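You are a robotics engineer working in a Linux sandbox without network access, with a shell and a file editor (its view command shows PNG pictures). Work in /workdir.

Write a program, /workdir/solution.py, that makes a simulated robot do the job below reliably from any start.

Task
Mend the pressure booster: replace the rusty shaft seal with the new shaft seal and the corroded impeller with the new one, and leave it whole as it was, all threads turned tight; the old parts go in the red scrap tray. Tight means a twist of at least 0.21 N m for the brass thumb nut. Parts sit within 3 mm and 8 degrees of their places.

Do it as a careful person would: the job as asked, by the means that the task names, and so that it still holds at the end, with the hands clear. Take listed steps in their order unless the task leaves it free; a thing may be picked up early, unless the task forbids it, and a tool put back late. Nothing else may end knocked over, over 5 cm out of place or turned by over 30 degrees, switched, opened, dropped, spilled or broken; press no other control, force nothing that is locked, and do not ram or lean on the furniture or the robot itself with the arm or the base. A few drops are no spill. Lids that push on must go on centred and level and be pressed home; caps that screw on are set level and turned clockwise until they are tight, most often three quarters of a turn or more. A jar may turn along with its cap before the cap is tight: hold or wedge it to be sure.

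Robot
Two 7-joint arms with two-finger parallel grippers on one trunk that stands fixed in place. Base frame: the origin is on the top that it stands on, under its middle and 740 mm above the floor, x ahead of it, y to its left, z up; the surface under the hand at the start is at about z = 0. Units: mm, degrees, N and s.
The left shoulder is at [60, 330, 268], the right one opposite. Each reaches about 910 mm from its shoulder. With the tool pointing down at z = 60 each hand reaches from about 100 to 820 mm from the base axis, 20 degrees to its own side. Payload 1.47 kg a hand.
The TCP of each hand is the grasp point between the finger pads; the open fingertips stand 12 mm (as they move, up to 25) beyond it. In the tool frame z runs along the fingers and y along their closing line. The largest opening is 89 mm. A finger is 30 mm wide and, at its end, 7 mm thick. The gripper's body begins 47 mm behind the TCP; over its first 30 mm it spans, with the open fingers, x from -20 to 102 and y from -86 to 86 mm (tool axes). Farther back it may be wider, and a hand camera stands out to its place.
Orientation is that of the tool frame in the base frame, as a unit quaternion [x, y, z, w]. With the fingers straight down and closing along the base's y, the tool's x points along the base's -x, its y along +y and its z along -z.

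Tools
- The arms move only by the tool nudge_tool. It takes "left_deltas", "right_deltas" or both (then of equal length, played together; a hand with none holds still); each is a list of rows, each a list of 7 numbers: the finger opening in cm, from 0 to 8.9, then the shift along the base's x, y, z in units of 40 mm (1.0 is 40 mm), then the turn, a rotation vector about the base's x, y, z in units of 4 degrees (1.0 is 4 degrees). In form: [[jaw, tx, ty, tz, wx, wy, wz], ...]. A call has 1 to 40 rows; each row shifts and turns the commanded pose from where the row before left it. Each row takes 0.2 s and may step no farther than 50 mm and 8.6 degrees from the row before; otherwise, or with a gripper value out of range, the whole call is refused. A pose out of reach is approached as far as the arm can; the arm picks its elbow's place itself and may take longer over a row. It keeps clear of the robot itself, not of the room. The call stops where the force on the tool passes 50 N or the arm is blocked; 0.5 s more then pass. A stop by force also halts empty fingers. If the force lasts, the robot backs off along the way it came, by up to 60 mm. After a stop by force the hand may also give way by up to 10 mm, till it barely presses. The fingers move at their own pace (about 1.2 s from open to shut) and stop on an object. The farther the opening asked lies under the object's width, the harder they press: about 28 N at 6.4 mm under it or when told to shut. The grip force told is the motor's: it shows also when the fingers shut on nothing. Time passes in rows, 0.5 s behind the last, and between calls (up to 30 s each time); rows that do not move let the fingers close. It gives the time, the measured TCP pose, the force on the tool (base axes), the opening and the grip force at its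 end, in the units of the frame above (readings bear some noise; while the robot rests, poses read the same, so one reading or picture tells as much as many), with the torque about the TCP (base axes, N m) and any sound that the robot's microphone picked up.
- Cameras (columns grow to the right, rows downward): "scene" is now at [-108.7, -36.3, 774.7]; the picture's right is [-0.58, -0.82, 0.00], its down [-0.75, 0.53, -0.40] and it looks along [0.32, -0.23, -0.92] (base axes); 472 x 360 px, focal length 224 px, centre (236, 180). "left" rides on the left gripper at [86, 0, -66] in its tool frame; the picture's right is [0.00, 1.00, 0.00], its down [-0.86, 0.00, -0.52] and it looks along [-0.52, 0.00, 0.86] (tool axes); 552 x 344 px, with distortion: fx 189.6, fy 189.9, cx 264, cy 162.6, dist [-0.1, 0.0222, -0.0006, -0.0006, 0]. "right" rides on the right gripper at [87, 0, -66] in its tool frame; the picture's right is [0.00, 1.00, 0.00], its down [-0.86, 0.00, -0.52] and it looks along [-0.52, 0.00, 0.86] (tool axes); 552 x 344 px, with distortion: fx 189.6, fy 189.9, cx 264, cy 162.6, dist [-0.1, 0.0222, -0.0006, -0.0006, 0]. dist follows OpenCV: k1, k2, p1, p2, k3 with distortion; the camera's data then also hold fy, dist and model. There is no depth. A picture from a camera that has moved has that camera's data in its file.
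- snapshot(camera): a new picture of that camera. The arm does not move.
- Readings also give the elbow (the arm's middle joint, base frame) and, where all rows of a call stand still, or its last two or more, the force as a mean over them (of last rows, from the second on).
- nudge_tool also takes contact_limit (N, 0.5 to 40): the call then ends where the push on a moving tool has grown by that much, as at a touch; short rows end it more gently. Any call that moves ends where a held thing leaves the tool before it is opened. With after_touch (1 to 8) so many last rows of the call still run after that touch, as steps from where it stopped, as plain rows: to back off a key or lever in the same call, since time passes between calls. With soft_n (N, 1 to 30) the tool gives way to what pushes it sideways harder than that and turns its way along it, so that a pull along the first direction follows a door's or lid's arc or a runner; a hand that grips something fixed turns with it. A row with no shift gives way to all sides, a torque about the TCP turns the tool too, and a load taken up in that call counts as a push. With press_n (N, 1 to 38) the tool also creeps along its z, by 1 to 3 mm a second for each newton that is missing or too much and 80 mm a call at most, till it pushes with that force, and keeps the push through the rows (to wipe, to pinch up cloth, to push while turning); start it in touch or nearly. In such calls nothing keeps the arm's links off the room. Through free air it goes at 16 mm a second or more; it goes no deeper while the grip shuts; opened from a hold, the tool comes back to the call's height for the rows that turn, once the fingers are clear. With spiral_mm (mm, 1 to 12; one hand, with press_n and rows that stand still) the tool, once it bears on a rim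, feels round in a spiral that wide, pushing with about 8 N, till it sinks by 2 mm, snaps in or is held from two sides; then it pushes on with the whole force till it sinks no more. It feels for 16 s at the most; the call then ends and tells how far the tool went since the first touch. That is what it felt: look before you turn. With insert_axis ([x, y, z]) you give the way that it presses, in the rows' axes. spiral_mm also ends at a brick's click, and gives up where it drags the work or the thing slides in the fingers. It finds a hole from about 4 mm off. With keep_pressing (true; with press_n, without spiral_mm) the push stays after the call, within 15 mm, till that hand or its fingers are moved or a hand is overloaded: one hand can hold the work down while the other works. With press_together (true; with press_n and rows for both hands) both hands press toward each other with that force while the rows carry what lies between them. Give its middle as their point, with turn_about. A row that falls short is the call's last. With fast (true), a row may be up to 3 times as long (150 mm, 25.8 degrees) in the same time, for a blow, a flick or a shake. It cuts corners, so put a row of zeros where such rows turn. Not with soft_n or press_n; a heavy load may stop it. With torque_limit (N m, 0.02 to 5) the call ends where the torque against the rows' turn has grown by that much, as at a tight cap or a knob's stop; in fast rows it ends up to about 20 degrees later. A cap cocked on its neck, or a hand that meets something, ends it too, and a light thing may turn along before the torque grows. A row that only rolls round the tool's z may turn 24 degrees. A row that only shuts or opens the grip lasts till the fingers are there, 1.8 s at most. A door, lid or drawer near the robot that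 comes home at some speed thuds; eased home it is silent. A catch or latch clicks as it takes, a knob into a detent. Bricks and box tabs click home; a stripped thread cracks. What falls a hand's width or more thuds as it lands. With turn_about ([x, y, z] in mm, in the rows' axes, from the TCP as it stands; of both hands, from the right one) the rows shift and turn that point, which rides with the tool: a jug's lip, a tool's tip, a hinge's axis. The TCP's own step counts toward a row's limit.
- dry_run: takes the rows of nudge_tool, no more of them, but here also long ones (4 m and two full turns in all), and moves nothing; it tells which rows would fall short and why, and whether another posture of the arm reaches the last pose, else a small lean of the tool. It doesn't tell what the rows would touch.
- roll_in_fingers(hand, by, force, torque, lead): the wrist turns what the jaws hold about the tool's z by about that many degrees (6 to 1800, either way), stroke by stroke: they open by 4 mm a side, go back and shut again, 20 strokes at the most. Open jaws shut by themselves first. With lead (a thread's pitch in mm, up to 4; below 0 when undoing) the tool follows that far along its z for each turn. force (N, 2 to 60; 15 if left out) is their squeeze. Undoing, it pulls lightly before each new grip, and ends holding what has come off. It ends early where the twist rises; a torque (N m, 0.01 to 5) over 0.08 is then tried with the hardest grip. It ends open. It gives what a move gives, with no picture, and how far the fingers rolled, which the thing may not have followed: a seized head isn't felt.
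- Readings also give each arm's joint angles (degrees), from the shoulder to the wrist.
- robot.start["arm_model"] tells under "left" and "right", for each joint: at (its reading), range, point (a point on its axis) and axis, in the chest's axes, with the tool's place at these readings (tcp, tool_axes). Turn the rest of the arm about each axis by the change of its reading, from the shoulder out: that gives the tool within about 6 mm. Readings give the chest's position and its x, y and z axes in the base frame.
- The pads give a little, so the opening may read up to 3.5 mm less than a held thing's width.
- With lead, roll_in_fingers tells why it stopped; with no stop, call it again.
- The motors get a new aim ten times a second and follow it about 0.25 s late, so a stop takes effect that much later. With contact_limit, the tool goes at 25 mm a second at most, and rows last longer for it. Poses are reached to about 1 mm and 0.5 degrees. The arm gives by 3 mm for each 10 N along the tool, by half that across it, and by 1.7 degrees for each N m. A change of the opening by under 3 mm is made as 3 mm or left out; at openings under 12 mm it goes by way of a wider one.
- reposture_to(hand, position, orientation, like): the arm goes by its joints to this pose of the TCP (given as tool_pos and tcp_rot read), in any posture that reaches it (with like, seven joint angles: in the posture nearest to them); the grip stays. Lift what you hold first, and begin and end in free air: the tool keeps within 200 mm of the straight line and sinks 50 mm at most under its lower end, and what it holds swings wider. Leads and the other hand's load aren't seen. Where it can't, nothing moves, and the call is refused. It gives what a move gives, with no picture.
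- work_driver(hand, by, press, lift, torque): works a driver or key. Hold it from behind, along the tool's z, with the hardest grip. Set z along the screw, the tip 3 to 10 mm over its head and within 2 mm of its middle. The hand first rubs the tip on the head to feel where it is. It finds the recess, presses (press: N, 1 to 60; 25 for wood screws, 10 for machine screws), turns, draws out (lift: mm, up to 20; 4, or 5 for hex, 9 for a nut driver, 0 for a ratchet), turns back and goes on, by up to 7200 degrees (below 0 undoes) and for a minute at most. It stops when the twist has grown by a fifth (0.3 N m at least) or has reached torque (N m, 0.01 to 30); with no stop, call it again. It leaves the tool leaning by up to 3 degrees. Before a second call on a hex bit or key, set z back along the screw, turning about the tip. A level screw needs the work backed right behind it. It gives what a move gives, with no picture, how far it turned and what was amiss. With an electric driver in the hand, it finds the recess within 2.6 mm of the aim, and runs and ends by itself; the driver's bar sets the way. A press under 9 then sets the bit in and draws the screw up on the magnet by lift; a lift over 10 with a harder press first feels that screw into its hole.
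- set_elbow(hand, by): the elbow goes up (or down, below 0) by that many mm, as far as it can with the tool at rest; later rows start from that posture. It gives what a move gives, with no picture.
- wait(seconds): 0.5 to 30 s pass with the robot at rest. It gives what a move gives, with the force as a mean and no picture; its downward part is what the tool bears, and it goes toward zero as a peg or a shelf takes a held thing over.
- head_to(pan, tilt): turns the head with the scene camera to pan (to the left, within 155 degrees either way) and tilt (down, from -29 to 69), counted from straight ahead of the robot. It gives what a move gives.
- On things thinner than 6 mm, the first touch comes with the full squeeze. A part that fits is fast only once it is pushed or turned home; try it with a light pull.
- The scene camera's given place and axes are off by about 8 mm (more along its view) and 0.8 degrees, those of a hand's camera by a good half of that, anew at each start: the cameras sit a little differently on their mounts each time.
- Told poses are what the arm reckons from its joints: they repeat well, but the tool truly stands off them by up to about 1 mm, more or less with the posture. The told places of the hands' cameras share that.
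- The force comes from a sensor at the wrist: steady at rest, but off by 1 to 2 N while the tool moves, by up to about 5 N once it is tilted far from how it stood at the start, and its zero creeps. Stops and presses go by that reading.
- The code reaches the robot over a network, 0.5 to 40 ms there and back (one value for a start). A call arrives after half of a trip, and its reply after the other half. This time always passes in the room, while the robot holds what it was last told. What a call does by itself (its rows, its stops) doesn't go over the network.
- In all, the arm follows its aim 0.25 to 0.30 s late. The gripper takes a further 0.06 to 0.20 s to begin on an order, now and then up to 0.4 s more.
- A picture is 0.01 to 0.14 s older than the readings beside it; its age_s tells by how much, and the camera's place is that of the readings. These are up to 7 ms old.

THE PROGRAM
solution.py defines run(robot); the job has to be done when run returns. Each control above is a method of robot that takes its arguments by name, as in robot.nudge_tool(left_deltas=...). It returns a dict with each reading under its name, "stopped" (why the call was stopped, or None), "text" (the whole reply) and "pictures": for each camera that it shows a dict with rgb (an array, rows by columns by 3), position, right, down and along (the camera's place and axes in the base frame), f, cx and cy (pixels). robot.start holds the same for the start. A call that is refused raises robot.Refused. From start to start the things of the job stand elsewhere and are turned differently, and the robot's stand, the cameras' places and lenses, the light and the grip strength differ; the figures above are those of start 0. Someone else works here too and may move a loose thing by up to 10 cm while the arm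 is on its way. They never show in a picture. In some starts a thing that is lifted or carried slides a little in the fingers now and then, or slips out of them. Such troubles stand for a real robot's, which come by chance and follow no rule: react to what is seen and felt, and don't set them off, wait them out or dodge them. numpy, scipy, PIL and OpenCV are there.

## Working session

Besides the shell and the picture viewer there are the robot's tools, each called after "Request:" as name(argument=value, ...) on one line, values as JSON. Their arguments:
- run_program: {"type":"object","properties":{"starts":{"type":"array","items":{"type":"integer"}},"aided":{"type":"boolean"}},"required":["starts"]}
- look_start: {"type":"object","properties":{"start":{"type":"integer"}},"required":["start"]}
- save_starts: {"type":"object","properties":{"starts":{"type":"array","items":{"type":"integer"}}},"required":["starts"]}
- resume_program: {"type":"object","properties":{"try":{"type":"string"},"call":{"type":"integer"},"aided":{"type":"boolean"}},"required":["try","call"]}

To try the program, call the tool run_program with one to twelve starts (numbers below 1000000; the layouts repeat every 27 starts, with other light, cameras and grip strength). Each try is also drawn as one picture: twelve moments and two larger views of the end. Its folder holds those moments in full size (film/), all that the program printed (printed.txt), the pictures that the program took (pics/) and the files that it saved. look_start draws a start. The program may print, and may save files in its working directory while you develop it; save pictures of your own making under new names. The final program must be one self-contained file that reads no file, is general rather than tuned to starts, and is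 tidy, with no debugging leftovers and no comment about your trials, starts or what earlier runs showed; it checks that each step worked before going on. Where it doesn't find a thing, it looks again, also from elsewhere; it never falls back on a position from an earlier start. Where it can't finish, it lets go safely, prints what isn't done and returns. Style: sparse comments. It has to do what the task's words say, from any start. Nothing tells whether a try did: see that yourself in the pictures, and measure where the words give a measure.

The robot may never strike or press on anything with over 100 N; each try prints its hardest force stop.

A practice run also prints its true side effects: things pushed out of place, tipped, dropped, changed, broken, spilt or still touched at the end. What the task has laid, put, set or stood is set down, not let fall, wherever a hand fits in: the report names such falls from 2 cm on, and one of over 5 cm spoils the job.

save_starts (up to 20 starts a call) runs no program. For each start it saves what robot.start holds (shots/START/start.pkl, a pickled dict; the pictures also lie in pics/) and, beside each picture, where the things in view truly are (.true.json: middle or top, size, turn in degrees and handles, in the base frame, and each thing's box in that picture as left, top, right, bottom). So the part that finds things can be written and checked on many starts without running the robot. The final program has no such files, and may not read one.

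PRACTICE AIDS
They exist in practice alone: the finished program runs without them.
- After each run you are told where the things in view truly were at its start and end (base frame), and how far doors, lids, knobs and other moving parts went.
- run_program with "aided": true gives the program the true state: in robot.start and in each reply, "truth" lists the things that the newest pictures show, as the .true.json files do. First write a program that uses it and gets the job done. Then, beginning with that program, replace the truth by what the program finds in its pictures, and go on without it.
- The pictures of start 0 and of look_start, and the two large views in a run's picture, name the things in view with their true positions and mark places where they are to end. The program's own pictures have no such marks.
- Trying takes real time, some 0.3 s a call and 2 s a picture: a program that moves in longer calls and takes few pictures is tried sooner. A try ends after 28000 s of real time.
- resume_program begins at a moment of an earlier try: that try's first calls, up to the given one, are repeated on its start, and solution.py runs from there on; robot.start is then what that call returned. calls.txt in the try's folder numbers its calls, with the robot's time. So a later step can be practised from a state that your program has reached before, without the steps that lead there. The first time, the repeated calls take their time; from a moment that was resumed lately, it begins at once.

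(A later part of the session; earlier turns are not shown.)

```bash
cd /workdir; ls runs runs/003_start0 runs/003_start0/*/; cat runs/003_start0/calls.txt | cut -c1-300; grep -v '^right\|^chest\|KEYS\|^head' runs/003_start0/printed.txt | cut -c1-400 | head -90
```

```text
runs:
003_start0

runs/003_start0:
calls.txt
film
film.png
pics
printed.txt
solution.py

runs/003_start0/film/:
00_0s.png
01_0s.png
02_6s.png
03_6s.png
04_6s.png
05_6s.png
06_11s.png
07_11s.png
08_11s.png
09_11s.png
10_11s.png
11_11s.png

runs/003_start0/pics/:
000_left.json
000_left.png
000_right.json
000_right.png
000_scene.json
000_scene.png
009_left.json
009_left.png
1 1.5 s nudge_tool
2 2.9 s nudge_tool
3 5.6 s nudge_tool
4 6.7 s nudge_tool
5 8.7 s nudge_tool
6 10.7 s nudge_tool
7 10.7 s snapshot
8 10.8 s dry_run
['Refused', 'start']
t: 1.5
left_tool_pos: [329.8, 60.4, 329.9]
left_tcp_rot: [-0.086, 0.996, 0.0, -0.001]
left_force: [0.4, 0.1, 0.1]
left_torque: [-0.02, 0.06, -0.01]
left_finger_gap: 88.7
left_gripper_force: 0.0
left_joint angles: [66.2, -20.0, -17.6, 119.2, -6.0, 80.0, -119.5]
left_elbow: [53.1, 385.1, 559.8]
left joints allow a turn about the tool's z of: [60.0, -310.0]
t: 2.9
left_tool_pos: [345.3, 133.9, 260.4]
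left_tcp_rot: [-0.084, 0.973, 0.019, 0.215]
left_force: [0.0, 0.1, 0.3]
left_torque: [-0.01, 0.02, 0.01]
left_finger_gap: 88.7
left_gripper_force: 0.0
left_joint angles: [58.3, -38.2, -10.4, 149.5, -32.8, 59.2, -105.8]
left_elbow: [-6.0, 454.9, 529.9]
left joints allow a turn about the tool's z of: [90.0, -350.0]
t: 5.6
left_tool_pos: [358.4, 210.9, 252.6]
left_tcp_rot: [-0.08, 0.973, 0.018, 0.218]
left_force: [0.0, 0.4, -0.1]
left_torque: [-0.05, 0.02, -0.02]
left_finger_gap: 88.7
left_gripper_force: 0.0
left_joint angles: [49.0, -49.2, -14.9, 157.2, -35.3, 57.7, -117.5]
left_elbow: [-54.1, 481.0, 498.0]
left joints allow a turn about the tool's z of: [80.0, -360.0]
the left forearm leant on something, up to 96 N
hardest press of base, trunk or arm so far: 96 N
stops so far: 1
stopped in row 3 (left hand): the arm was blocked (forearm on something outside); the commanded pose is now the measured one None
t: 6.7
left_tool_pos: [375.0, 134.6, 250.0]
left_tcp_rot: [-0.086, 0.972, 0.019, 0.216]
left_force: [-0.1, 0.5, -0.3]
left_torque: [-0.05, -0.01, -0.02]
left_finger_gap: 88.7
left_gripper_force: 0.1
left_joint angles: [52.9, -32.8, -10.2, 148.3, -32.5, 53.0, -109.0]
left_elbow: [-2.1, 428.0, 542.0]
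left joints allow a turn about the tool's z of: [80.0, -350.0]
hardest press of base, trunk or arm so far: 96 N
stops so far: 1 None
t: 8.7
left_tool_pos: [390.2, 36.1, 250.0]
left_tcp_rot: [-0.086, 0.972, 0.018, 0.217]
left_force: [0.0, 0.2, -0.1]
left_torque: [-0.02, 0.02, -0.02]
left_finger_gap: 88.7
left_gripper_force: 0.1
left_joint angles: [55.8, -14.8, -4.8, 133.8, -29.7, 52.0, -102.2]
left_elbow: [50.0, 352.9, 565.1]
left joints allow a turn about the tool's z of: [70.0, -330.0]
hardest press of base, trunk or arm so far: 96 N
stops so far: 1 None
t: 10.7
left_tool_pos: [330.0, 33.7, 150.4]
left_tcp_rot: [-0.085, 0.993, 0.008, 0.087]
left_force: [0.3, 0.3, 0.1]
left_torque: [-0.03, 0.05, -0.02]
left_finger_gap: 88.7
left_gripper_force: 0.0
left_joint angles: [58.6, -9.9, -7.3, 142.7, -14.7, 43.4, -108.4]
left_elbow: [66.1, 332.9, 566.1]
left joints allow a turn about the tool's z of: [70.0, -290.0]
hardest press of base, trunk or arm so far: 96 N
stops so far: 1 None
taken
{'stopped': None, 'text': "left hand would fall short: row 2 (row 2: the arm would meet the robot's body; short by 29.0 mm and 0.0 degrees; no clear posture reaches the last pose from here)", 'left hand would fall short': "row 2 (row 2: the arm would meet the robot's body; short by 29.0 mm and 0.0 degrees; no clear posture reaches the last pose from here)", 'truth': [{'name': 'new shaft seal', 'ce
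```

View /workdir/runs/003_start0/film.png

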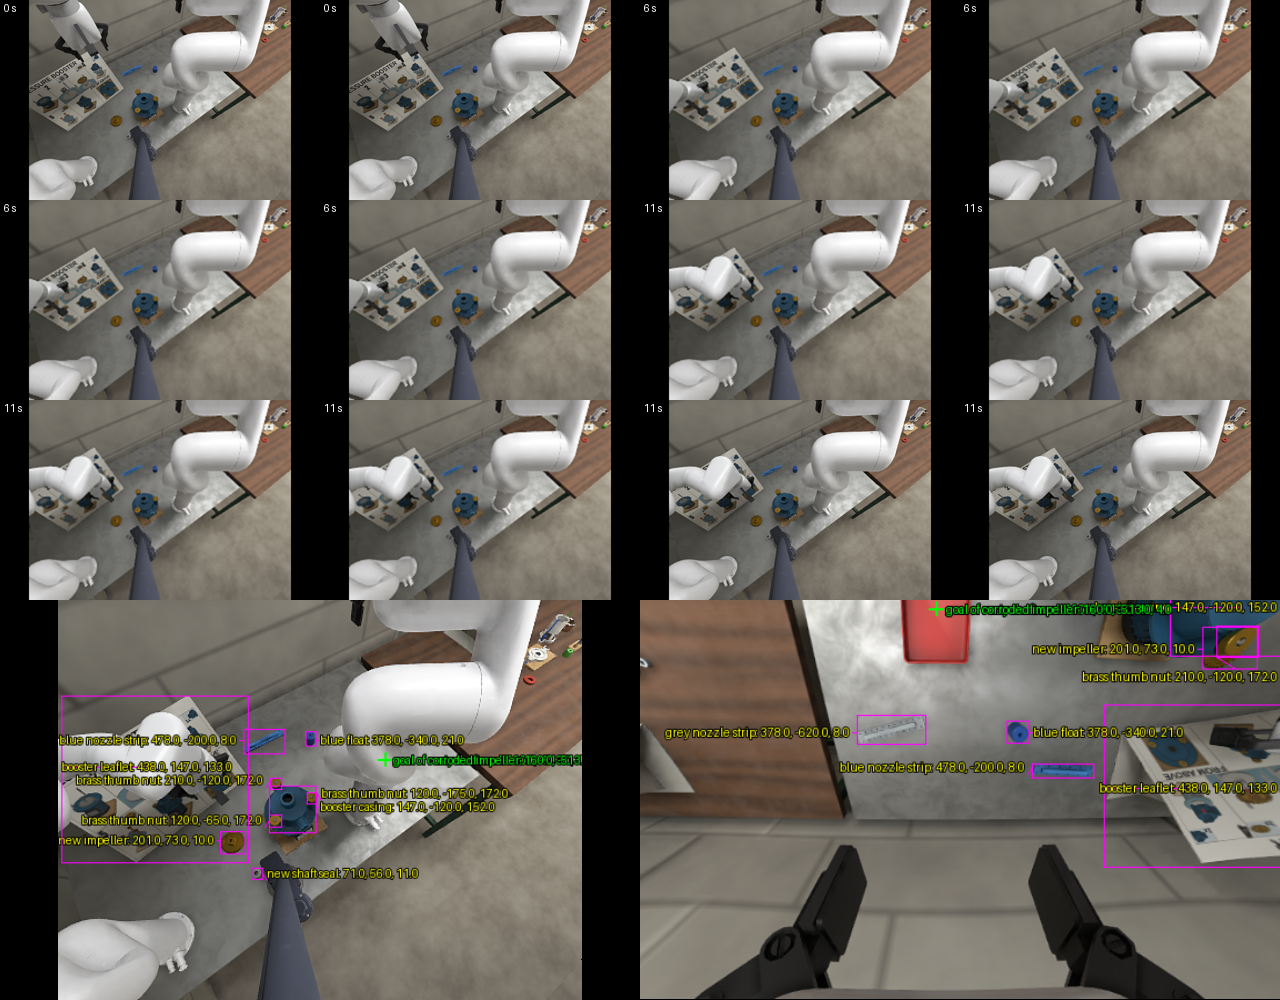

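```bash
cd /workdir; cat > solution.py <<'E'
import numpy as np, cv2
from scipy.spatial.transform import Rotation as Rot

def R_of(yaw, pitch=0):
    return Rot.from_euler('z', yaw, degrees=True) * Rot.from_euler('y', 180 + pitch, degrees=True)

class A:
    def __init__(s, robot):
        s.r = robot; s.st = robot.start
    def go(s, h, p, R, jaw=8.9, **kw):
        p0 = np.array(s.st[h + '_tool_pos']); R0 = Rot.from_quat(s.st[h + '_tcp_rot'])
        d = np.array(p, float) - p0; w = (R * R0.inv()).as_rotvec(degrees=True)
        n = int(max(1, np.ceil(np.linalg.norm(d) / 40), np.ceil(np.linalg.norm(w) / 8)))
        rows = [[jaw, *(d / n / 40), *(w / n / 4)]] * n
        s.st = s.r.nudge_tool(**{h + '_deltas': rows}, **kw)
        print(s.st[h+'_tool_pos'], s.st[h+'_joint angles'], s.st[h+'_elbow'], s.st['stopped'])

def run(robot):
    a = A(robot)
    for pan, tilt in ((90, 45), (60, 20), (0, 40), (-90, 45), (150, 45), (-150, 45), (0, 69)):
        robot.head_to(pan=pan, tilt=tilt)
        robot.snapshot(camera='scene')
    a.go('left', [330, 60, 330], R_of(10))
    for p, R in (([345, 135, 260], R_of(10, -15)), ([395, 135, 230], R_of(10, -15)), ([410, 35, 230], R_of(10, -15)),
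                 ([350, 35, 130], R_of(10, -10)), ([335, 135, 130], R_of(20, -5)), ([335, 150, 150], R_of(45, -5))):
        a.go('left', p, R)
        robot.snapshot(camera='left')
E
```

```text
(no output)
```

Request:
run_program(starts=[0], aided=true)

```text
start 0: the program ran to its end; ended at 30 s after 27 calls; force stops 0; side effects: none; picture: runs/004_start0/film.png
truly, at the start (base frame, mm): new shaft seal middle [71.0, 56.0, 11.0], turned 44.0 degrees; new impeller middle [201.0, 73.0, 10.0], turned 143.0 degrees; booster casing middle [147.0, -120.0, 152.0], turned -90.0 degrees; brass thumb nut middle [210.0, -120.0, 172.0], turned -90.0 degrees; brass thumb nut middle [120.0, -65.0, 172.0], turned -90.0 degrees; brass thumb nut middle [120.0, -175.0, 172.0], turned -90.0 degrees; pump scrap top [160.0, -513.0, 4.0], turned -91.0 degrees; booster leaflet middle [438.0, 147.0, 133.0], turned -81.0 degrees; blue float middle [378.0, -340.0, 21.0], turned -79.0 degrees; grey nozzle strip middle [378.0, -620.0, 8.0], turned -76.0 degrees
truly, at the end (base frame, mm): new shaft seal middle [71.0, 56.0, 11.0], turned 44.0 degrees; new impeller middle [201.0, 73.0, 10.0], turned 143.0 degrees; booster casing middle [147.0, -120.0, 152.0], turned -90.0 degrees; brass thumb nut middle [210.0, -120.0, 172.0], turned -90.0 degrees; brass thumb nut middle [120.0, -65.0, 172.0], turned -90.0 degrees; brass thumb nut middle [120.0, -175.0, 172.0], turned -90.0 degrees; pump scrap top [160.0, -513.0, 4.0], turned -91.0 degrees; booster leaflet middle [438.0, 147.0, 133.0], turned -81.0 degrees; blue nozzle strip middle [478.0, -200.0, 8.0], turned -92.0 degrees; blue float middle [378.0, -340.0, 21.0], turned -79.0 degrees; grey nozzle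 strip middle [378.0, -620.0, 8.0], turned -76.0 degrees
[329.8, 60.6, 330.0] [66.1, -20.2, -17.8, 119.4, -5.7, 79.8, -119.5] [52.9, 386.0, 560.0] None
[345.0, 134.0, 260.2] [59.0, -34.4, -14.6, 144.2, -23.6, 63.1, -114.0] [8.0, 443.1, 538.0] None
[395.5, 135.7, 230.1] [57.8, -25.1, -20.7, 142.3, -24.7, 53.7, -118.3] [33.0, 408.1, 554.2] None
[409.8, 35.4, 229.6] [62.2, -8.7, -16.4, 128.5, -18.7, 52.6, -113.6] [76.1, 332.0, 564.8] None
[349.8, 34.6, 130.5] [63.0, -5.6, -14.2, 142.1, -16.3, 39.0, -109.0] [81.0, 316.0, 565.0] None
[335.1, 134.5, 129.7] [59.8, -20.2, -23.0, 153.7, -17.3, 43.8, -110.0] [50.0, 388.9, 560.0] None
[335.4, 150.1, 150.4] [54.2, -23.2, -18.2, 152.3, -15.8, 50.1, -87.3] [33.0, 396.0, 557.1] None
```

```bash
cd /workdir; cat > mont.py <<'E'
import sys,glob,cv2,numpy as np,os
# mont.py out cols scale rot files...
out,cols,sc,rot=sys.argv[1],int(sys.argv[2]),float(sys.argv[3]),int(sys.argv[4])
ims=[]
for f in sys.argv[5:]:
    im=cv2.imread(f)
    if rot: im=im[::-1,::-1].copy()
    im=cv2.resize(im,None,fx=sc,fy=sc,interpolation=cv2.INTER_CUBIC if sc>1 else cv2.INTER_AREA)
    cv2.putText(im,os.path.basename(f)[:-4],(5,18),0,0.55,(0,255,255),2)
    ims.append(im)
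H=max(i.shape[0] for i in ims);W=max(i.shape[1] for i in ims)
ims=[cv2.copyMakeBorder(i,0,H-i.shape[0],0,W-i.shape[1],0) for i in ims]
while len(ims)%cols: ims.append(ims[0]*0)
cv2.imwrite(out,np.vstack([np.hstack(ims[i:i+cols]) for i in range(0,len(ims),cols)]))
E
ls runs/004_start0/pics; python3 mont.py v/a.png 3 1 0 $(ls runs/004_start0/pics/*scene.png | sed -n 2,7p);  python3 mont.py v/b.png 2 1.6 1 $(ls runs/004_start0/pics/*left.png | tail -6)
```

```text
000_left.json
000_left.png
000_right.json
000_right.png
000_scene.json
000_scene.png
002_scene.json
002_scene.png
004_scene.json
004_scene.png
006_scene.json
006_scene.png
008_scene.json
008_scene.png
010_scene.json
010_scene.png
012_scene.json
012_scene.png
014_scene.json
014_scene.png
017_left.json
017_left.png
019_left.json
019_left.png
022_left.json
022_left.png
024_left.json
024_left.png
026_left.json
026_left.png
028_left.json
028_left.png
```

View /workdir/v/a.png

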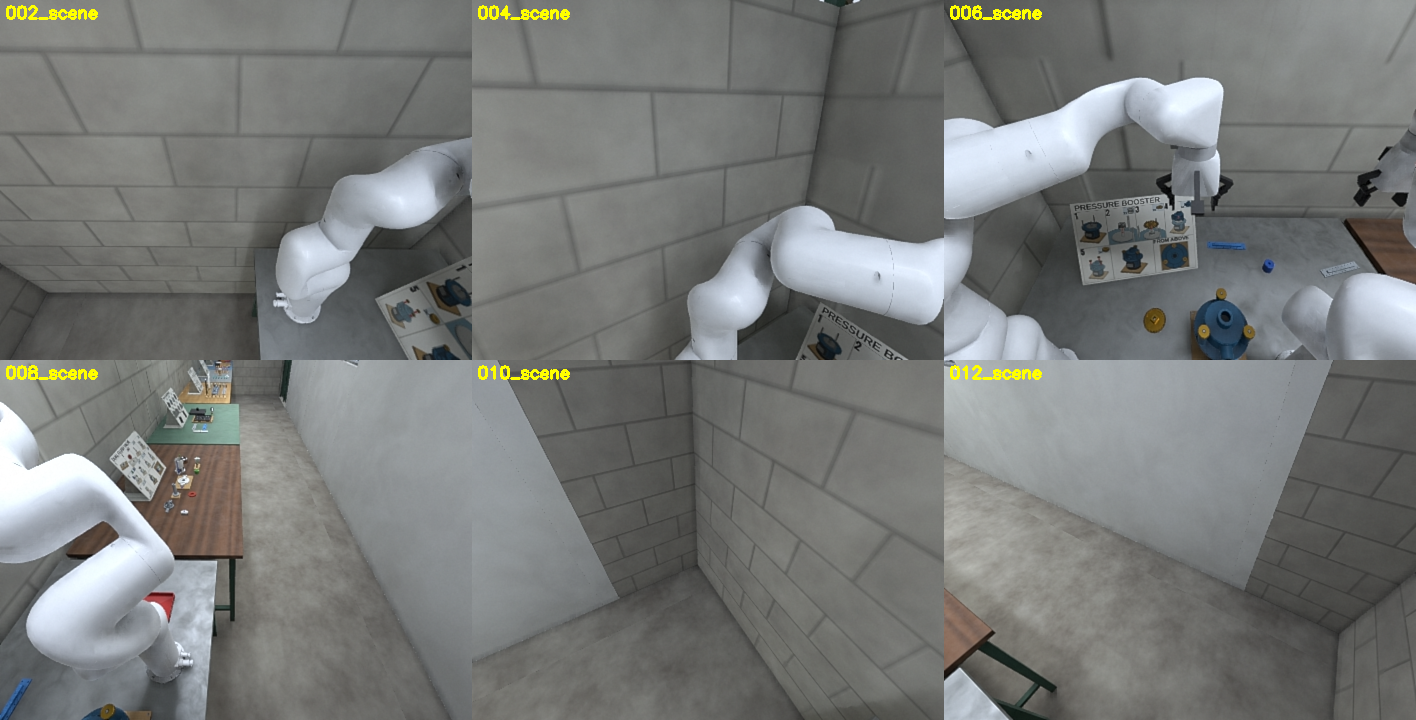

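View /workdir/v/b.png

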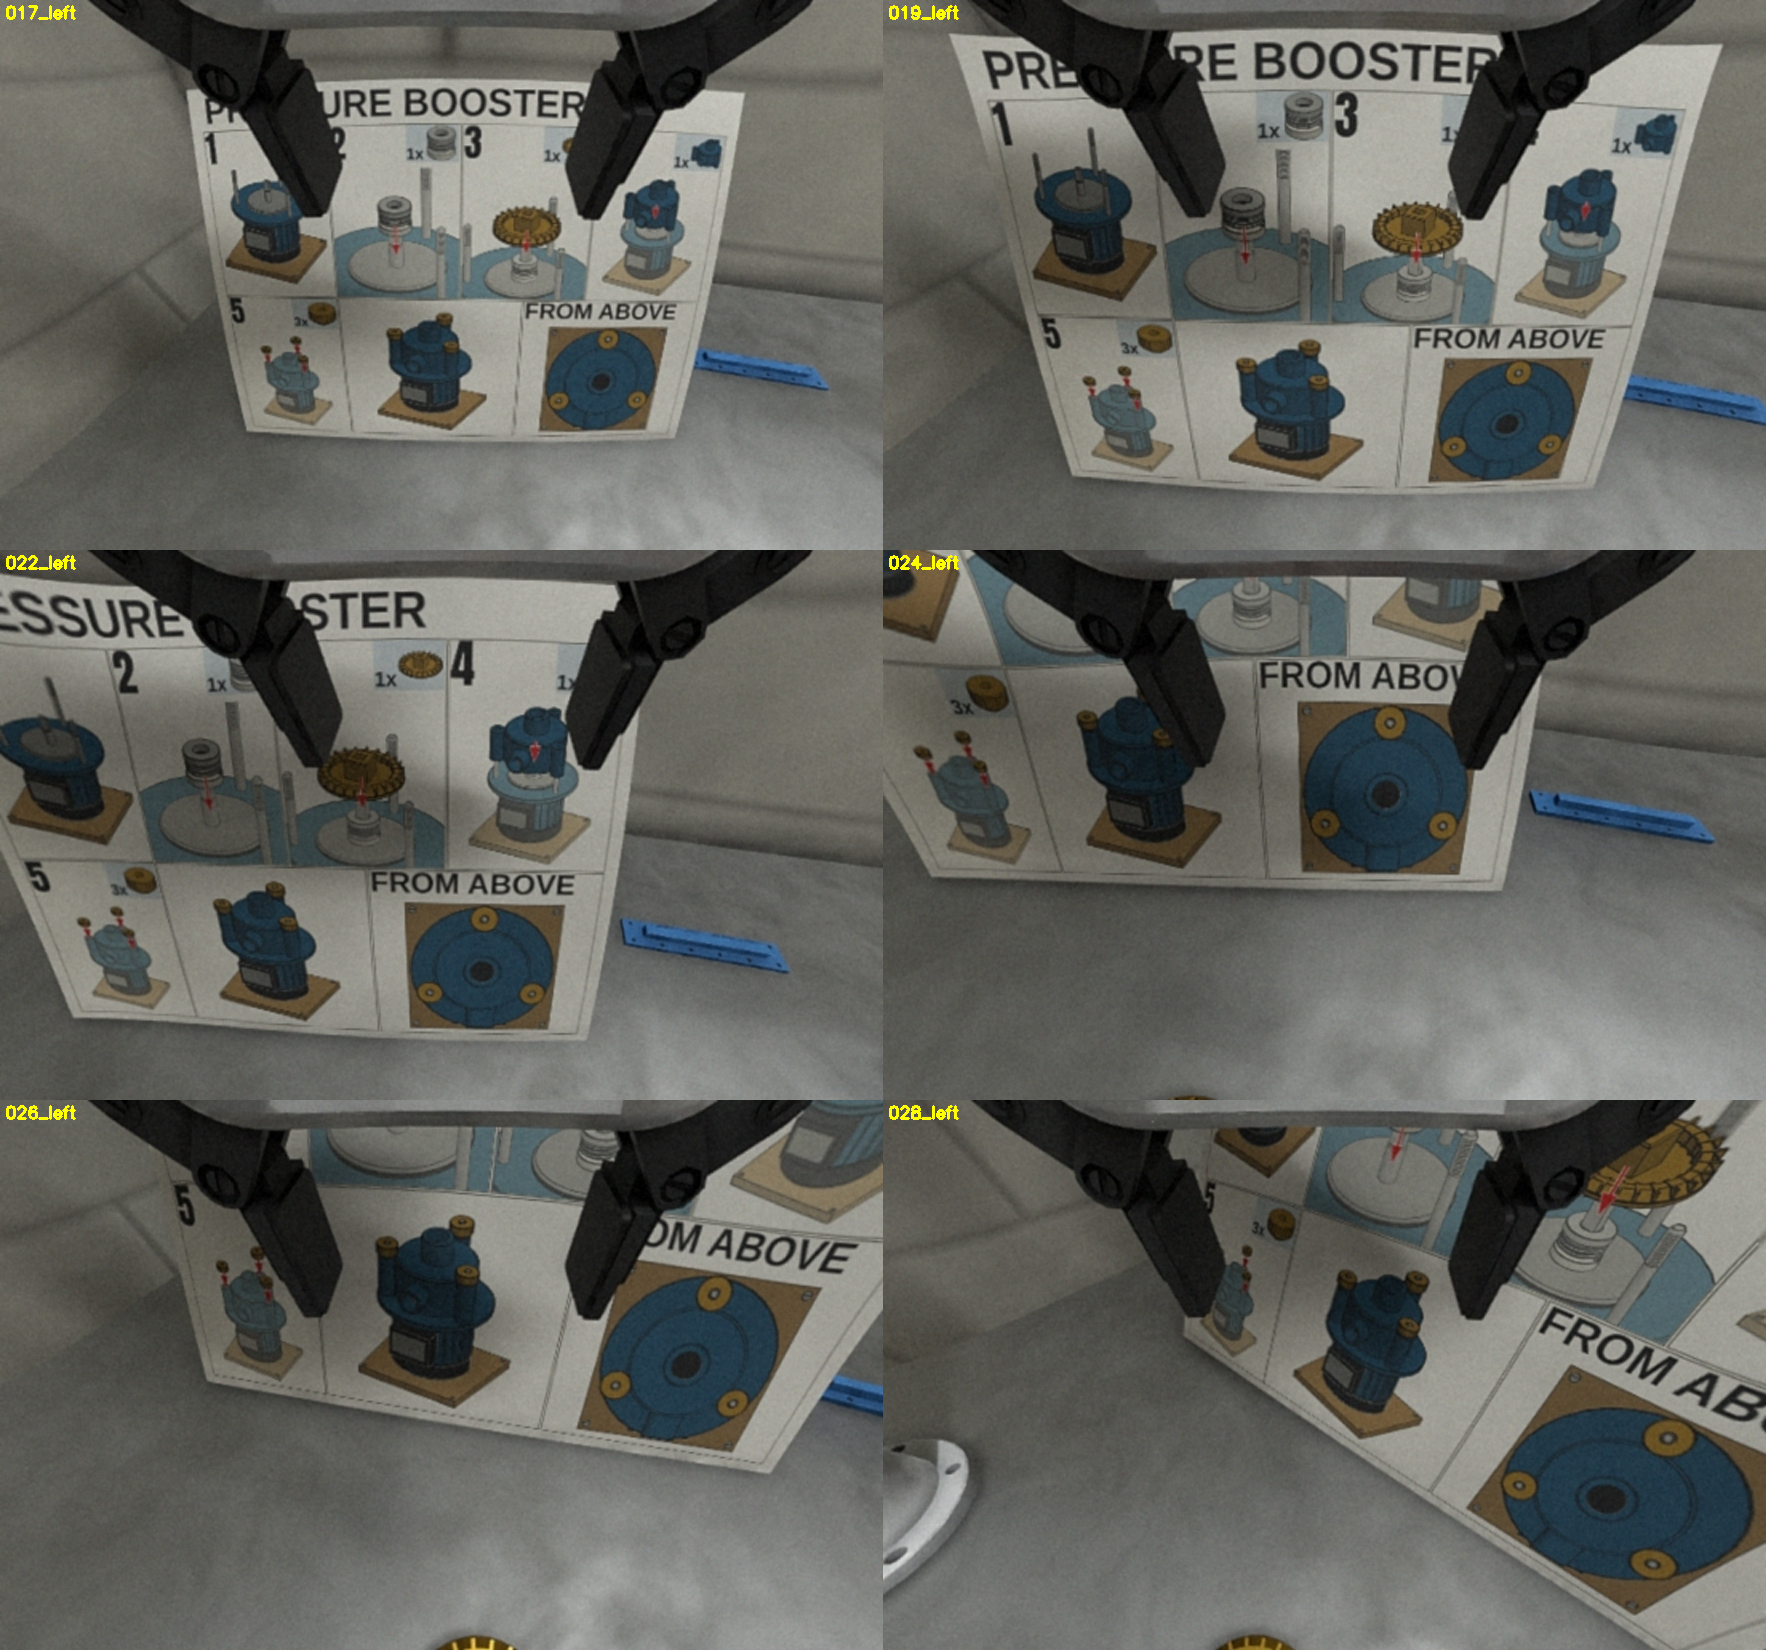

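```bash
cd /workdir; mkdir -p dev; cat > dev/ex.py <<'E'
import numpy as np, cv2
from scipy.spatial.transform import Rotation as Rot

def R_of(yaw, pitch=0):
    return Rot.from_euler('z', yaw, degrees=True) * Rot.from_euler('y', 180 + pitch, degrees=True)

class A:
    def __init__(s, robot):
        s.r = robot; s.st = robot.start
        s.jaw = {h: s.st[h + '_finger_gap'] / 10 for h in ('left', 'right')}
    def rep(s, h, tag=''):
        st = s.st
        extra = [l for l in st['text'].split('\n') if not l.startswith(('t:', 'left_', 'right_', 'chest', 'head', 'left joints allow', 'right joints allow', 'stops so'))]
        print(tag, st['t'], h, st[h+'_tool_pos'], 'F', st[h+'_force'], 'T', st[h+'_torque'], 'gap', st[h+'_finger_gap'], st[h+'_gripper_force'], 'q', np.round(st[h+'_joint angles']).astype(int).tolist(), extra)
    def go(s, h, p, R=None, jaw=None, step=40, **kw):
        if jaw is not None: s.jaw[h] = jaw
        p0 = np.array(s.st[h + '_tool_pos']); R0 = Rot.from_quat(s.st[h + '_tcp_rot'])
        if R is None: R = R0
        d = np.array(p, float) - p0; w = (R * R0.inv()).as_rotvec(degrees=True)
        n = int(max(1, np.ceil(np.linalg.norm(d) / step), np.ceil(np.linalg.norm(w) / 8)))
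        rows = [[s.jaw[h], *(d / n / 40), *(w / n / 4)]] * n
        s.st = s.r.nudge_tool(**{h + '_deltas': rows}, **kw)
        s.rep(h, 'go')
    def rows(s, h, rows, **kw):
        s.jaw[h] = rows[-1][0]
        s.st = s.r.nudge_tool(**{h + '_deltas': rows}, **kw)
        s.rep(h, 'rows')
    def grip(s, h, jaw):
        s.rows(h, [[jaw, 0, 0, 0, 0, 0, 0]] * 2)
    def call(s, name, h, **kw):
        s.st = getattr(s.r, name)(hand=h, **kw)
        s.rep(h, name)
    def snap(s, c, show=()):
        r = s.r.snapshot(camera=c)
        for t in r.get('truth', []):
            if any(k in t['name'] for k in show): print('   ', {k: v for k, v in t.items() if k != 'box'})
        return r
E
cat dev/ex.py > solution.py; cat >> solution.py <<'E'
def run(robot):
    a = A(robot)
    a.go('left', [300, -30, 420], R_of(0))
    a.go('right', [330, -400, 400], R_of(100, -40)); a.snap('right')
    a.go('right', [330, -330, 330], R_of(140, -40)); a.snap('right')
    a.go('right', [330, -496, 424], R_of(60))
    a.go('left', [201, 73, 200], R_of(-40)); a.snap('left')
    a.go('left', [201, 73, 50], R_of(-37)); a.snap('left')
    a.go('left', [201+60*.8, 73-60*.6, 45], R_of(-37)); a.snap('left')
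    a.go('left', [220, 0, 280], R_of(-37))
    a.go('left', [200, -120, 280], R_of(0)); a.snap('left')
    a.go('left', [210, -120, 215], R_of(0)); a.snap('left')
    a.go('left', [240, -120, 215], R_of(0)); a.snap('left')
    a.go('left', [210, -120, 215], R_of(-90)); a.snap('left')
    a.go('left', [210, -120, 215], R_of(-170)); a.snap('left')
    a.go('left', [280, -120, 215], R_of(-180))
    a.go('left', [280, -120, 130], R_of(-180)); a.snap('left')
E
```

```text
(no output)
```

Request:
run_program(starts=[0], aided=true)

```text
start 0: the program ran to its end; ended at 28 s after 26 calls; force stops 0; side effects: none; picture: runs/005_start0/film.png
truly, at the start (base frame, mm): new shaft seal middle [71.0, 56.0, 11.0], turned 44.0 degrees; new impeller middle [201.0, 73.0, 10.0], turned 143.0 degrees; booster casing middle [147.0, -120.0, 152.0], turned -90.0 degrees; brass thumb nut middle [210.0, -120.0, 172.0], turned -90.0 degrees; brass thumb nut middle [120.0, -65.0, 172.0], turned -90.0 degrees; brass thumb nut middle [120.0, -175.0, 172.0], turned -90.0 degrees; pump scrap top [160.0, -513.0, 4.0], turned -91.0 degrees; booster leaflet middle [438.0, 147.0, 133.0], turned -81.0 degrees; blue float middle [378.0, -340.0, 21.0], turned -79.0 degrees; grey nozzle strip middle [378.0, -620.0, 8.0], turned -76.0 degrees
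truly, at the end (base frame, mm): new shaft seal middle [71.0, 56.0, 11.0], turned 44.0 degrees; new impeller middle [201.0, 73.0, 10.0], turned 143.0 degrees; booster casing middle [147.0, -120.0, 152.0], turned -90.0 degrees; brass thumb nut middle [210.0, -120.0, 172.0], turned -90.0 degrees; brass thumb nut middle [120.0, -65.0, 172.0], turned -90.0 degrees; brass thumb nut middle [120.0, -175.0, 172.0], turned -90.0 degrees; pump scrap top [160.0, -513.0, 4.0], turned -91.0 degrees; blue float middle [378.0, -340.0, 21.0], turned -79.0 degrees; blue nozzle strip middle [478.0, -200.0, 8.0], turned -92.0 degrees; booster leaflet middle [438.0, 147.0, 133.0], turned -81.0 degrees; grey nozzle strip middle [378.0, -620.0, 8.0], turned -76.0 degrees; red scrap tray middle [160.0, -513.0, 14.0], turned -91.0 degrees
go 1.3 left [300.1, -29.9, 419.9] F [0.1, 0.3, 0.1] T [-0.05, 0.02, 0.0] gap 88.7 0.1 q [72, -6, -15, 92, -2, 94, -122] []
go 4.7 right [330.5, -400.0, 400.5] F [0.7, -0.2, 0.3] T [0.0, 0.07, 0.06] gap 88.7 0.0 q [-30, -18, -8, 111, 26, 116, 49] []
go 6.5 right [329.8, -329.4, 329.4] F [0.6, -0.7, 0.2] T [0.06, 0.06, -0.01] gap 88.7 0.0 q [-18, -12, 2, 115, 17, 113, 25] []
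go 9.5 right [329.7, -495.8, 424.5] F [-0.6, -0.2, -0.1] T [0.03, -0.08, -0.01] gap 88.7 0.1 q [-39, -28, 5, 110, 2, 98, 86] []
go 11.7 left [200.3, 73.2, 199.6] F [0.5, 0.3, 0.0] T [-0.03, 0.07, 0.0] gap 88.7 0.1 q [78, -35, -15, 152, -10, 63, -150] []
go 13.1 left [201.6, 72.4, 50.8] F [0.2, 0.1, 0.1] T [-0.01, 0.02, 0.0] gap 88.7 0.1 q [78, -12, -19, 164, -8, 28, -150] []
go 14.1 left [249.6, 36.6, 44.8] F [0.4, 0.1, 0.1] T [-0.02, 0.05, 0.01] gap 88.7 0.0 q [79, -1, -22, 154, 0, 27, -160] []
go 15.9 left [219.1, 0.4, 280.5] F [0.1, 0.0, 0.1] T [-0.01, 0.01, -0.01] gap 88.7 0.0 q [81, -23, -14, 130, -6, 72, -147] []
go 17.5 left [200.1, -120.7, 280.0] F [0.2, 0.4, 0.1] T [-0.05, 0.03, 0.0] gap 88.7 0.0 q [80, -1, -7, 109, 0, 72, -107] []
go 18.5 left [210.4, -119.4, 214.9] F [0.2, 0.2, 0.2] T [-0.03, 0.02, -0.02] gap 88.7 0.2 q [79, 1, -7, 118, 0, 61, -109] []
go 19.5 left [240.6, -120.2, 214.1] F [0.4, 0.2, -0.2] T [-0.04, 0.06, -0.02] gap 88.7 0.1 q [76, 4, -8, 115, 0, 61, -112] []
go 24.3 left [209.7, -119.5, 215.8] F [0.3, 0.1, 0.1] T [-0.01, 0.03, -0.01] gap 88.7 0.0 q [-6, 47, 98, 114, -48, 80, -163] []
go 26.0 left [208.6, -119.4, 215.0] F [0.4, 0.2, 0.1] T [-0.04, 0.04, 0.0] gap 88.7 0.0 q [20, 105, 132, 110, -92, 134, -176] ['left hand out of reach, approached as far as the arm can: row 5 (row 5: joint 7 at its end (1 is at the shoulder); short by 2.0 mm and 8.0 degrees)']
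go 26.9 left [208.6, -119.1, 215.3] F [0.5, 0.1, 0.2] T [-0.02, 0.06, 0.02] gap 88.7 0.0 q [20, 105, 132, 110, -92, 134, -175] ['left hand out of reach, approached as far as the arm can: row 1 (row 1: joint 7 at its end (1 is at the shoulder); short by 9.0 mm and 8.0 degrees)']
go 27.7 left [208.7, -119.1, 215.2] F [0.3, 0.0, 0.0] T [-0.01, 0.03, 0.0] gap 88.7 0.1 q [20, 105, 132, 110, -92, 134, -175] ['left hand out of reach, approached as far as the arm can: row 1 (row 1: joint 7 at its end (1 is at the shoulder); short by 14.0 mm and 8.0 degrees)']
```

```bash
cd /workdir; R=$(ls -d runs/* | tail -1); cat $R/printed.txt | cut -c1-330; python3 mont.py v/a.png 3 1.2 0 $(ls $R/pics/*.png | tail -n +4)
```

```text
go 1.3 left [300.1, -29.9, 419.9] F [0.1, 0.3, 0.1] T [-0.05, 0.02, 0.0] gap 88.7 0.1 q [72, -6, -15, 92, -2, 94, -122] []
go 4.7 right [330.5, -400.0, 400.5] F [0.7, -0.2, 0.3] T [0.0, 0.07, 0.06] gap 88.7 0.0 q [-30, -18, -8, 111, 26, 116, 49] []
go 6.5 right [329.8, -329.4, 329.4] F [0.6, -0.7, 0.2] T [0.06, 0.06, -0.01] gap 88.7 0.0 q [-18, -12, 2, 115, 17, 113, 25] []
go 9.5 right [329.7, -495.8, 424.5] F [-0.6, -0.2, -0.1] T [0.03, -0.08, -0.01] gap 88.7 0.1 q [-39, -28, 5, 110, 2, 98, 86] []
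go 11.7 left [200.3, 73.2, 199.6] F [0.5, 0.3, 0.0] T [-0.03, 0.07, 0.0] gap 88.7 0.1 q [78, -35, -15, 152, -10, 63, -150] []
go 13.1 left [201.6, 72.4, 50.8] F [0.2, 0.1, 0.1] T [-0.01, 0.02, 0.0] gap 88.7 0.1 q [78, -12, -19, 164, -8, 28, -150] []
go 14.1 left [249.6, 36.6, 44.8] F [0.4, 0.1, 0.1] T [-0.02, 0.05, 0.01] gap 88.7 0.0 q [79, -1, -22, 154, 0, 27, -160] []
go 15.9 left [219.1, 0.4, 280.5] F [0.1, 0.0, 0.1] T [-0.01, 0.01, -0.01] gap 88.7 0.0 q [81, -23, -14, 130, -6, 72, -147] []
go 17.5 left [200.1, -120.7, 280.0] F [0.2, 0.4, 0.1] T [-0.05, 0.03, 0.0] gap 88.7 0.0 q [80, -1, -7, 109, 0, 72, -107] []
go 18.5 left [210.4, -119.4, 214.9] F [0.2, 0.2, 0.2] T [-0.03, 0.02, -0.02] gap 88.7 0.2 q [79, 1, -7, 118, 0, 61, -109] []
go 19.5 left [240.6, -120.2, 214.1] F [0.4, 0.2, -0.2] T [-0.04, 0.06, -0.02] gap 88.7 0.1 q [76, 4, -8, 115, 0, 61, -112] []
go 24.3 left [209.7, -119.5, 215.8] F [0.3, 0.1, 0.1] T [-0.01, 0.03, -0.01] gap 88.7 0.0 q [-6, 47, 98, 114, -48, 80, -163] []
go 26.0 left [208.6, -119.4, 215.0] F [0.4, 0.2, 0.1] T [-0.04, 0.04, 0.0] gap 88.7 0.0 q [20, 105, 132, 110, -92, 134, -176] ['left hand out of reach, approached as far as the arm can: row 5 (row 5: joint 7 at its end (1 is at the shoulder); short by 2.0 mm and 8.0 degrees)']
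go 26.9 left [208.6, -119.1, 215.3] F [0.5, 0.1, 0.2] T [-0.02, 0.06, 0.02] gap 88.7 0.0 q [20, 105, 132, 110, -92, 134, -175] ['left hand out of reach, approached as far as the arm can: row 1 (row 1: joint 7 at its end (1 is at the shoulder); short by 9.0 mm and 8.0 degrees)']
go 27.7 left [208.7, -119.1, 215.2] F [0.3, 0.0, 0.0] T [-0.01, 0.03, 0.0] gap 88.7 0.1 q [20, 105, 132, 110, -92, 134, -175] ['left hand out of reach, approached as far as the arm can: row 1 (row 1: joint 7 at its end (1 is at the shoulder); short by 14.0 mm and 8.0 degrees)']
```

View /workdir/v/a.png

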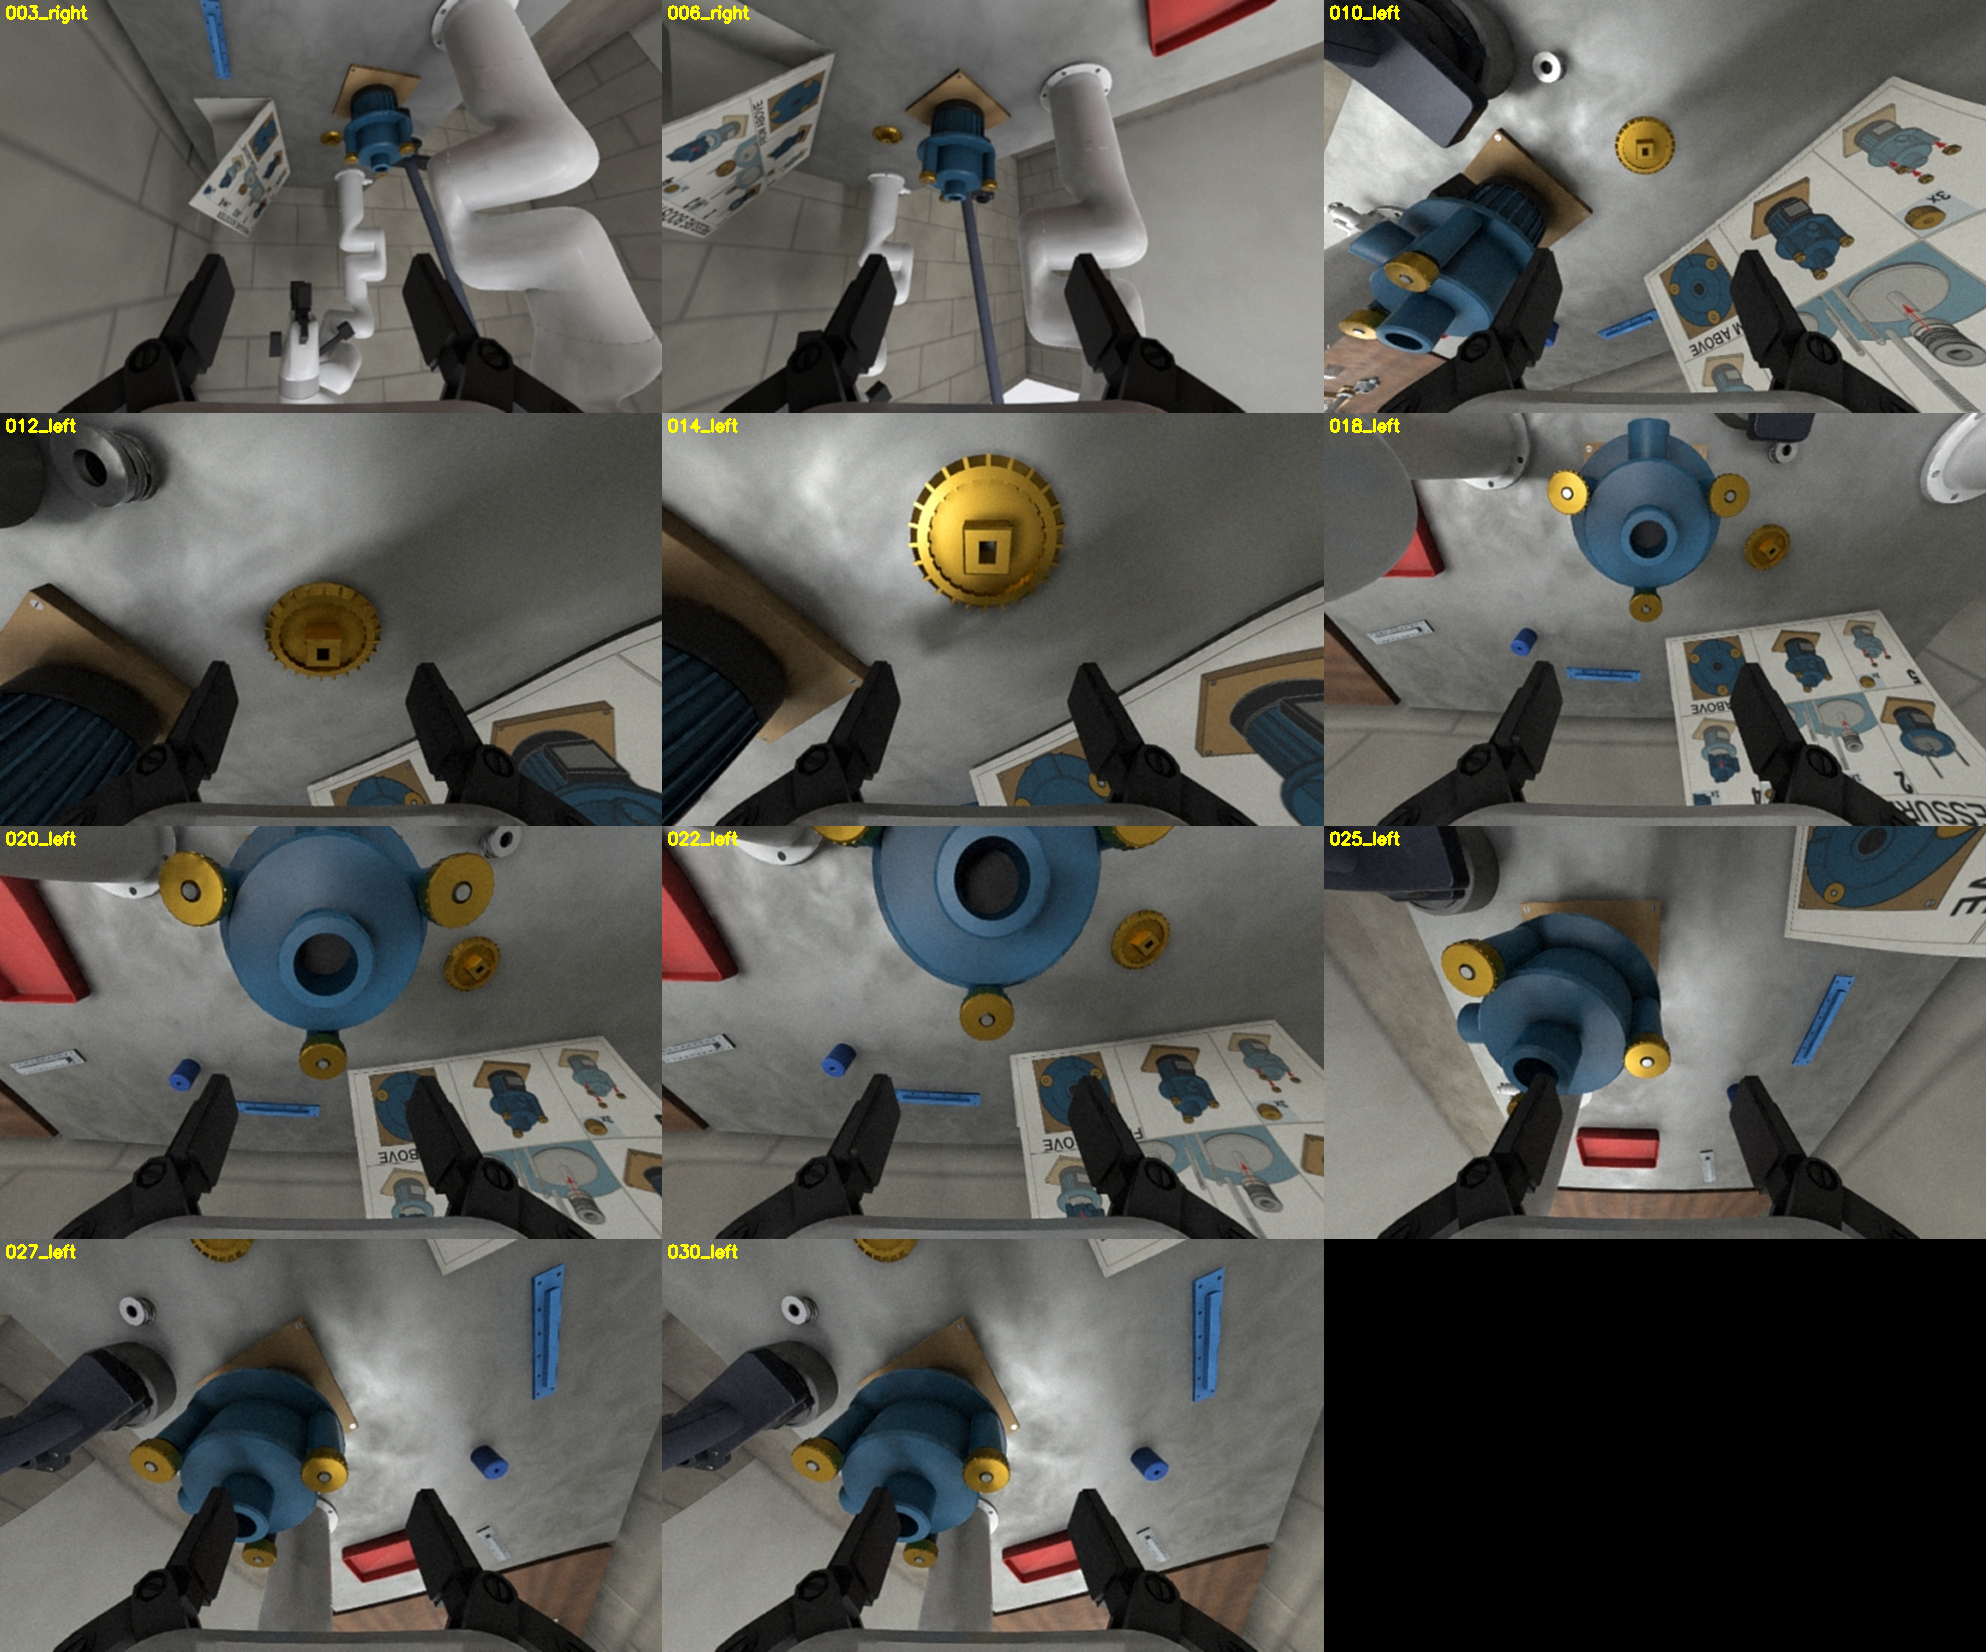

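```bash
cd /workdir; cat dev/ex.py > solution.py; cat >> solution.py <<'E'
def run(robot):
    a = A(robot); h = 'left'
    a.go(h, [300, -100, 330], R_of(90))
    a.go(h, [320, -200, 280], R_of(180), jaw=2.8)
    a.go(h, [320, -200, 35], R_of(180))
    a.go(h, [320, -200, 15], R_of(180), step=1, contact_limit=3)
    a.go(h, [320, -200, 280], R_of(180), jaw=4.0)
    a.go(h, [210, -120, 240], R_of(180))
    a.go(h, [210, -120, 192], R_of(180))
    a.snap(h)
    a.grip(h, 2.5)
    a.snap(h, ['nut'])
    for k in range(5):
        a.call('roll_in_fingers', h, by=-300, lead=-1.5, force=20)
        a.snap(h, ['nut'])
        if a.st[h+'_finger_gap'] < 30: break
    p = a.st[h+'_tool_pos']
    a.go(h, [p[0], p[1], p[2]+30], step=2, contact_limit=10)
    a.snap(h, ['nut'])
E
```

```text
(no output)
```

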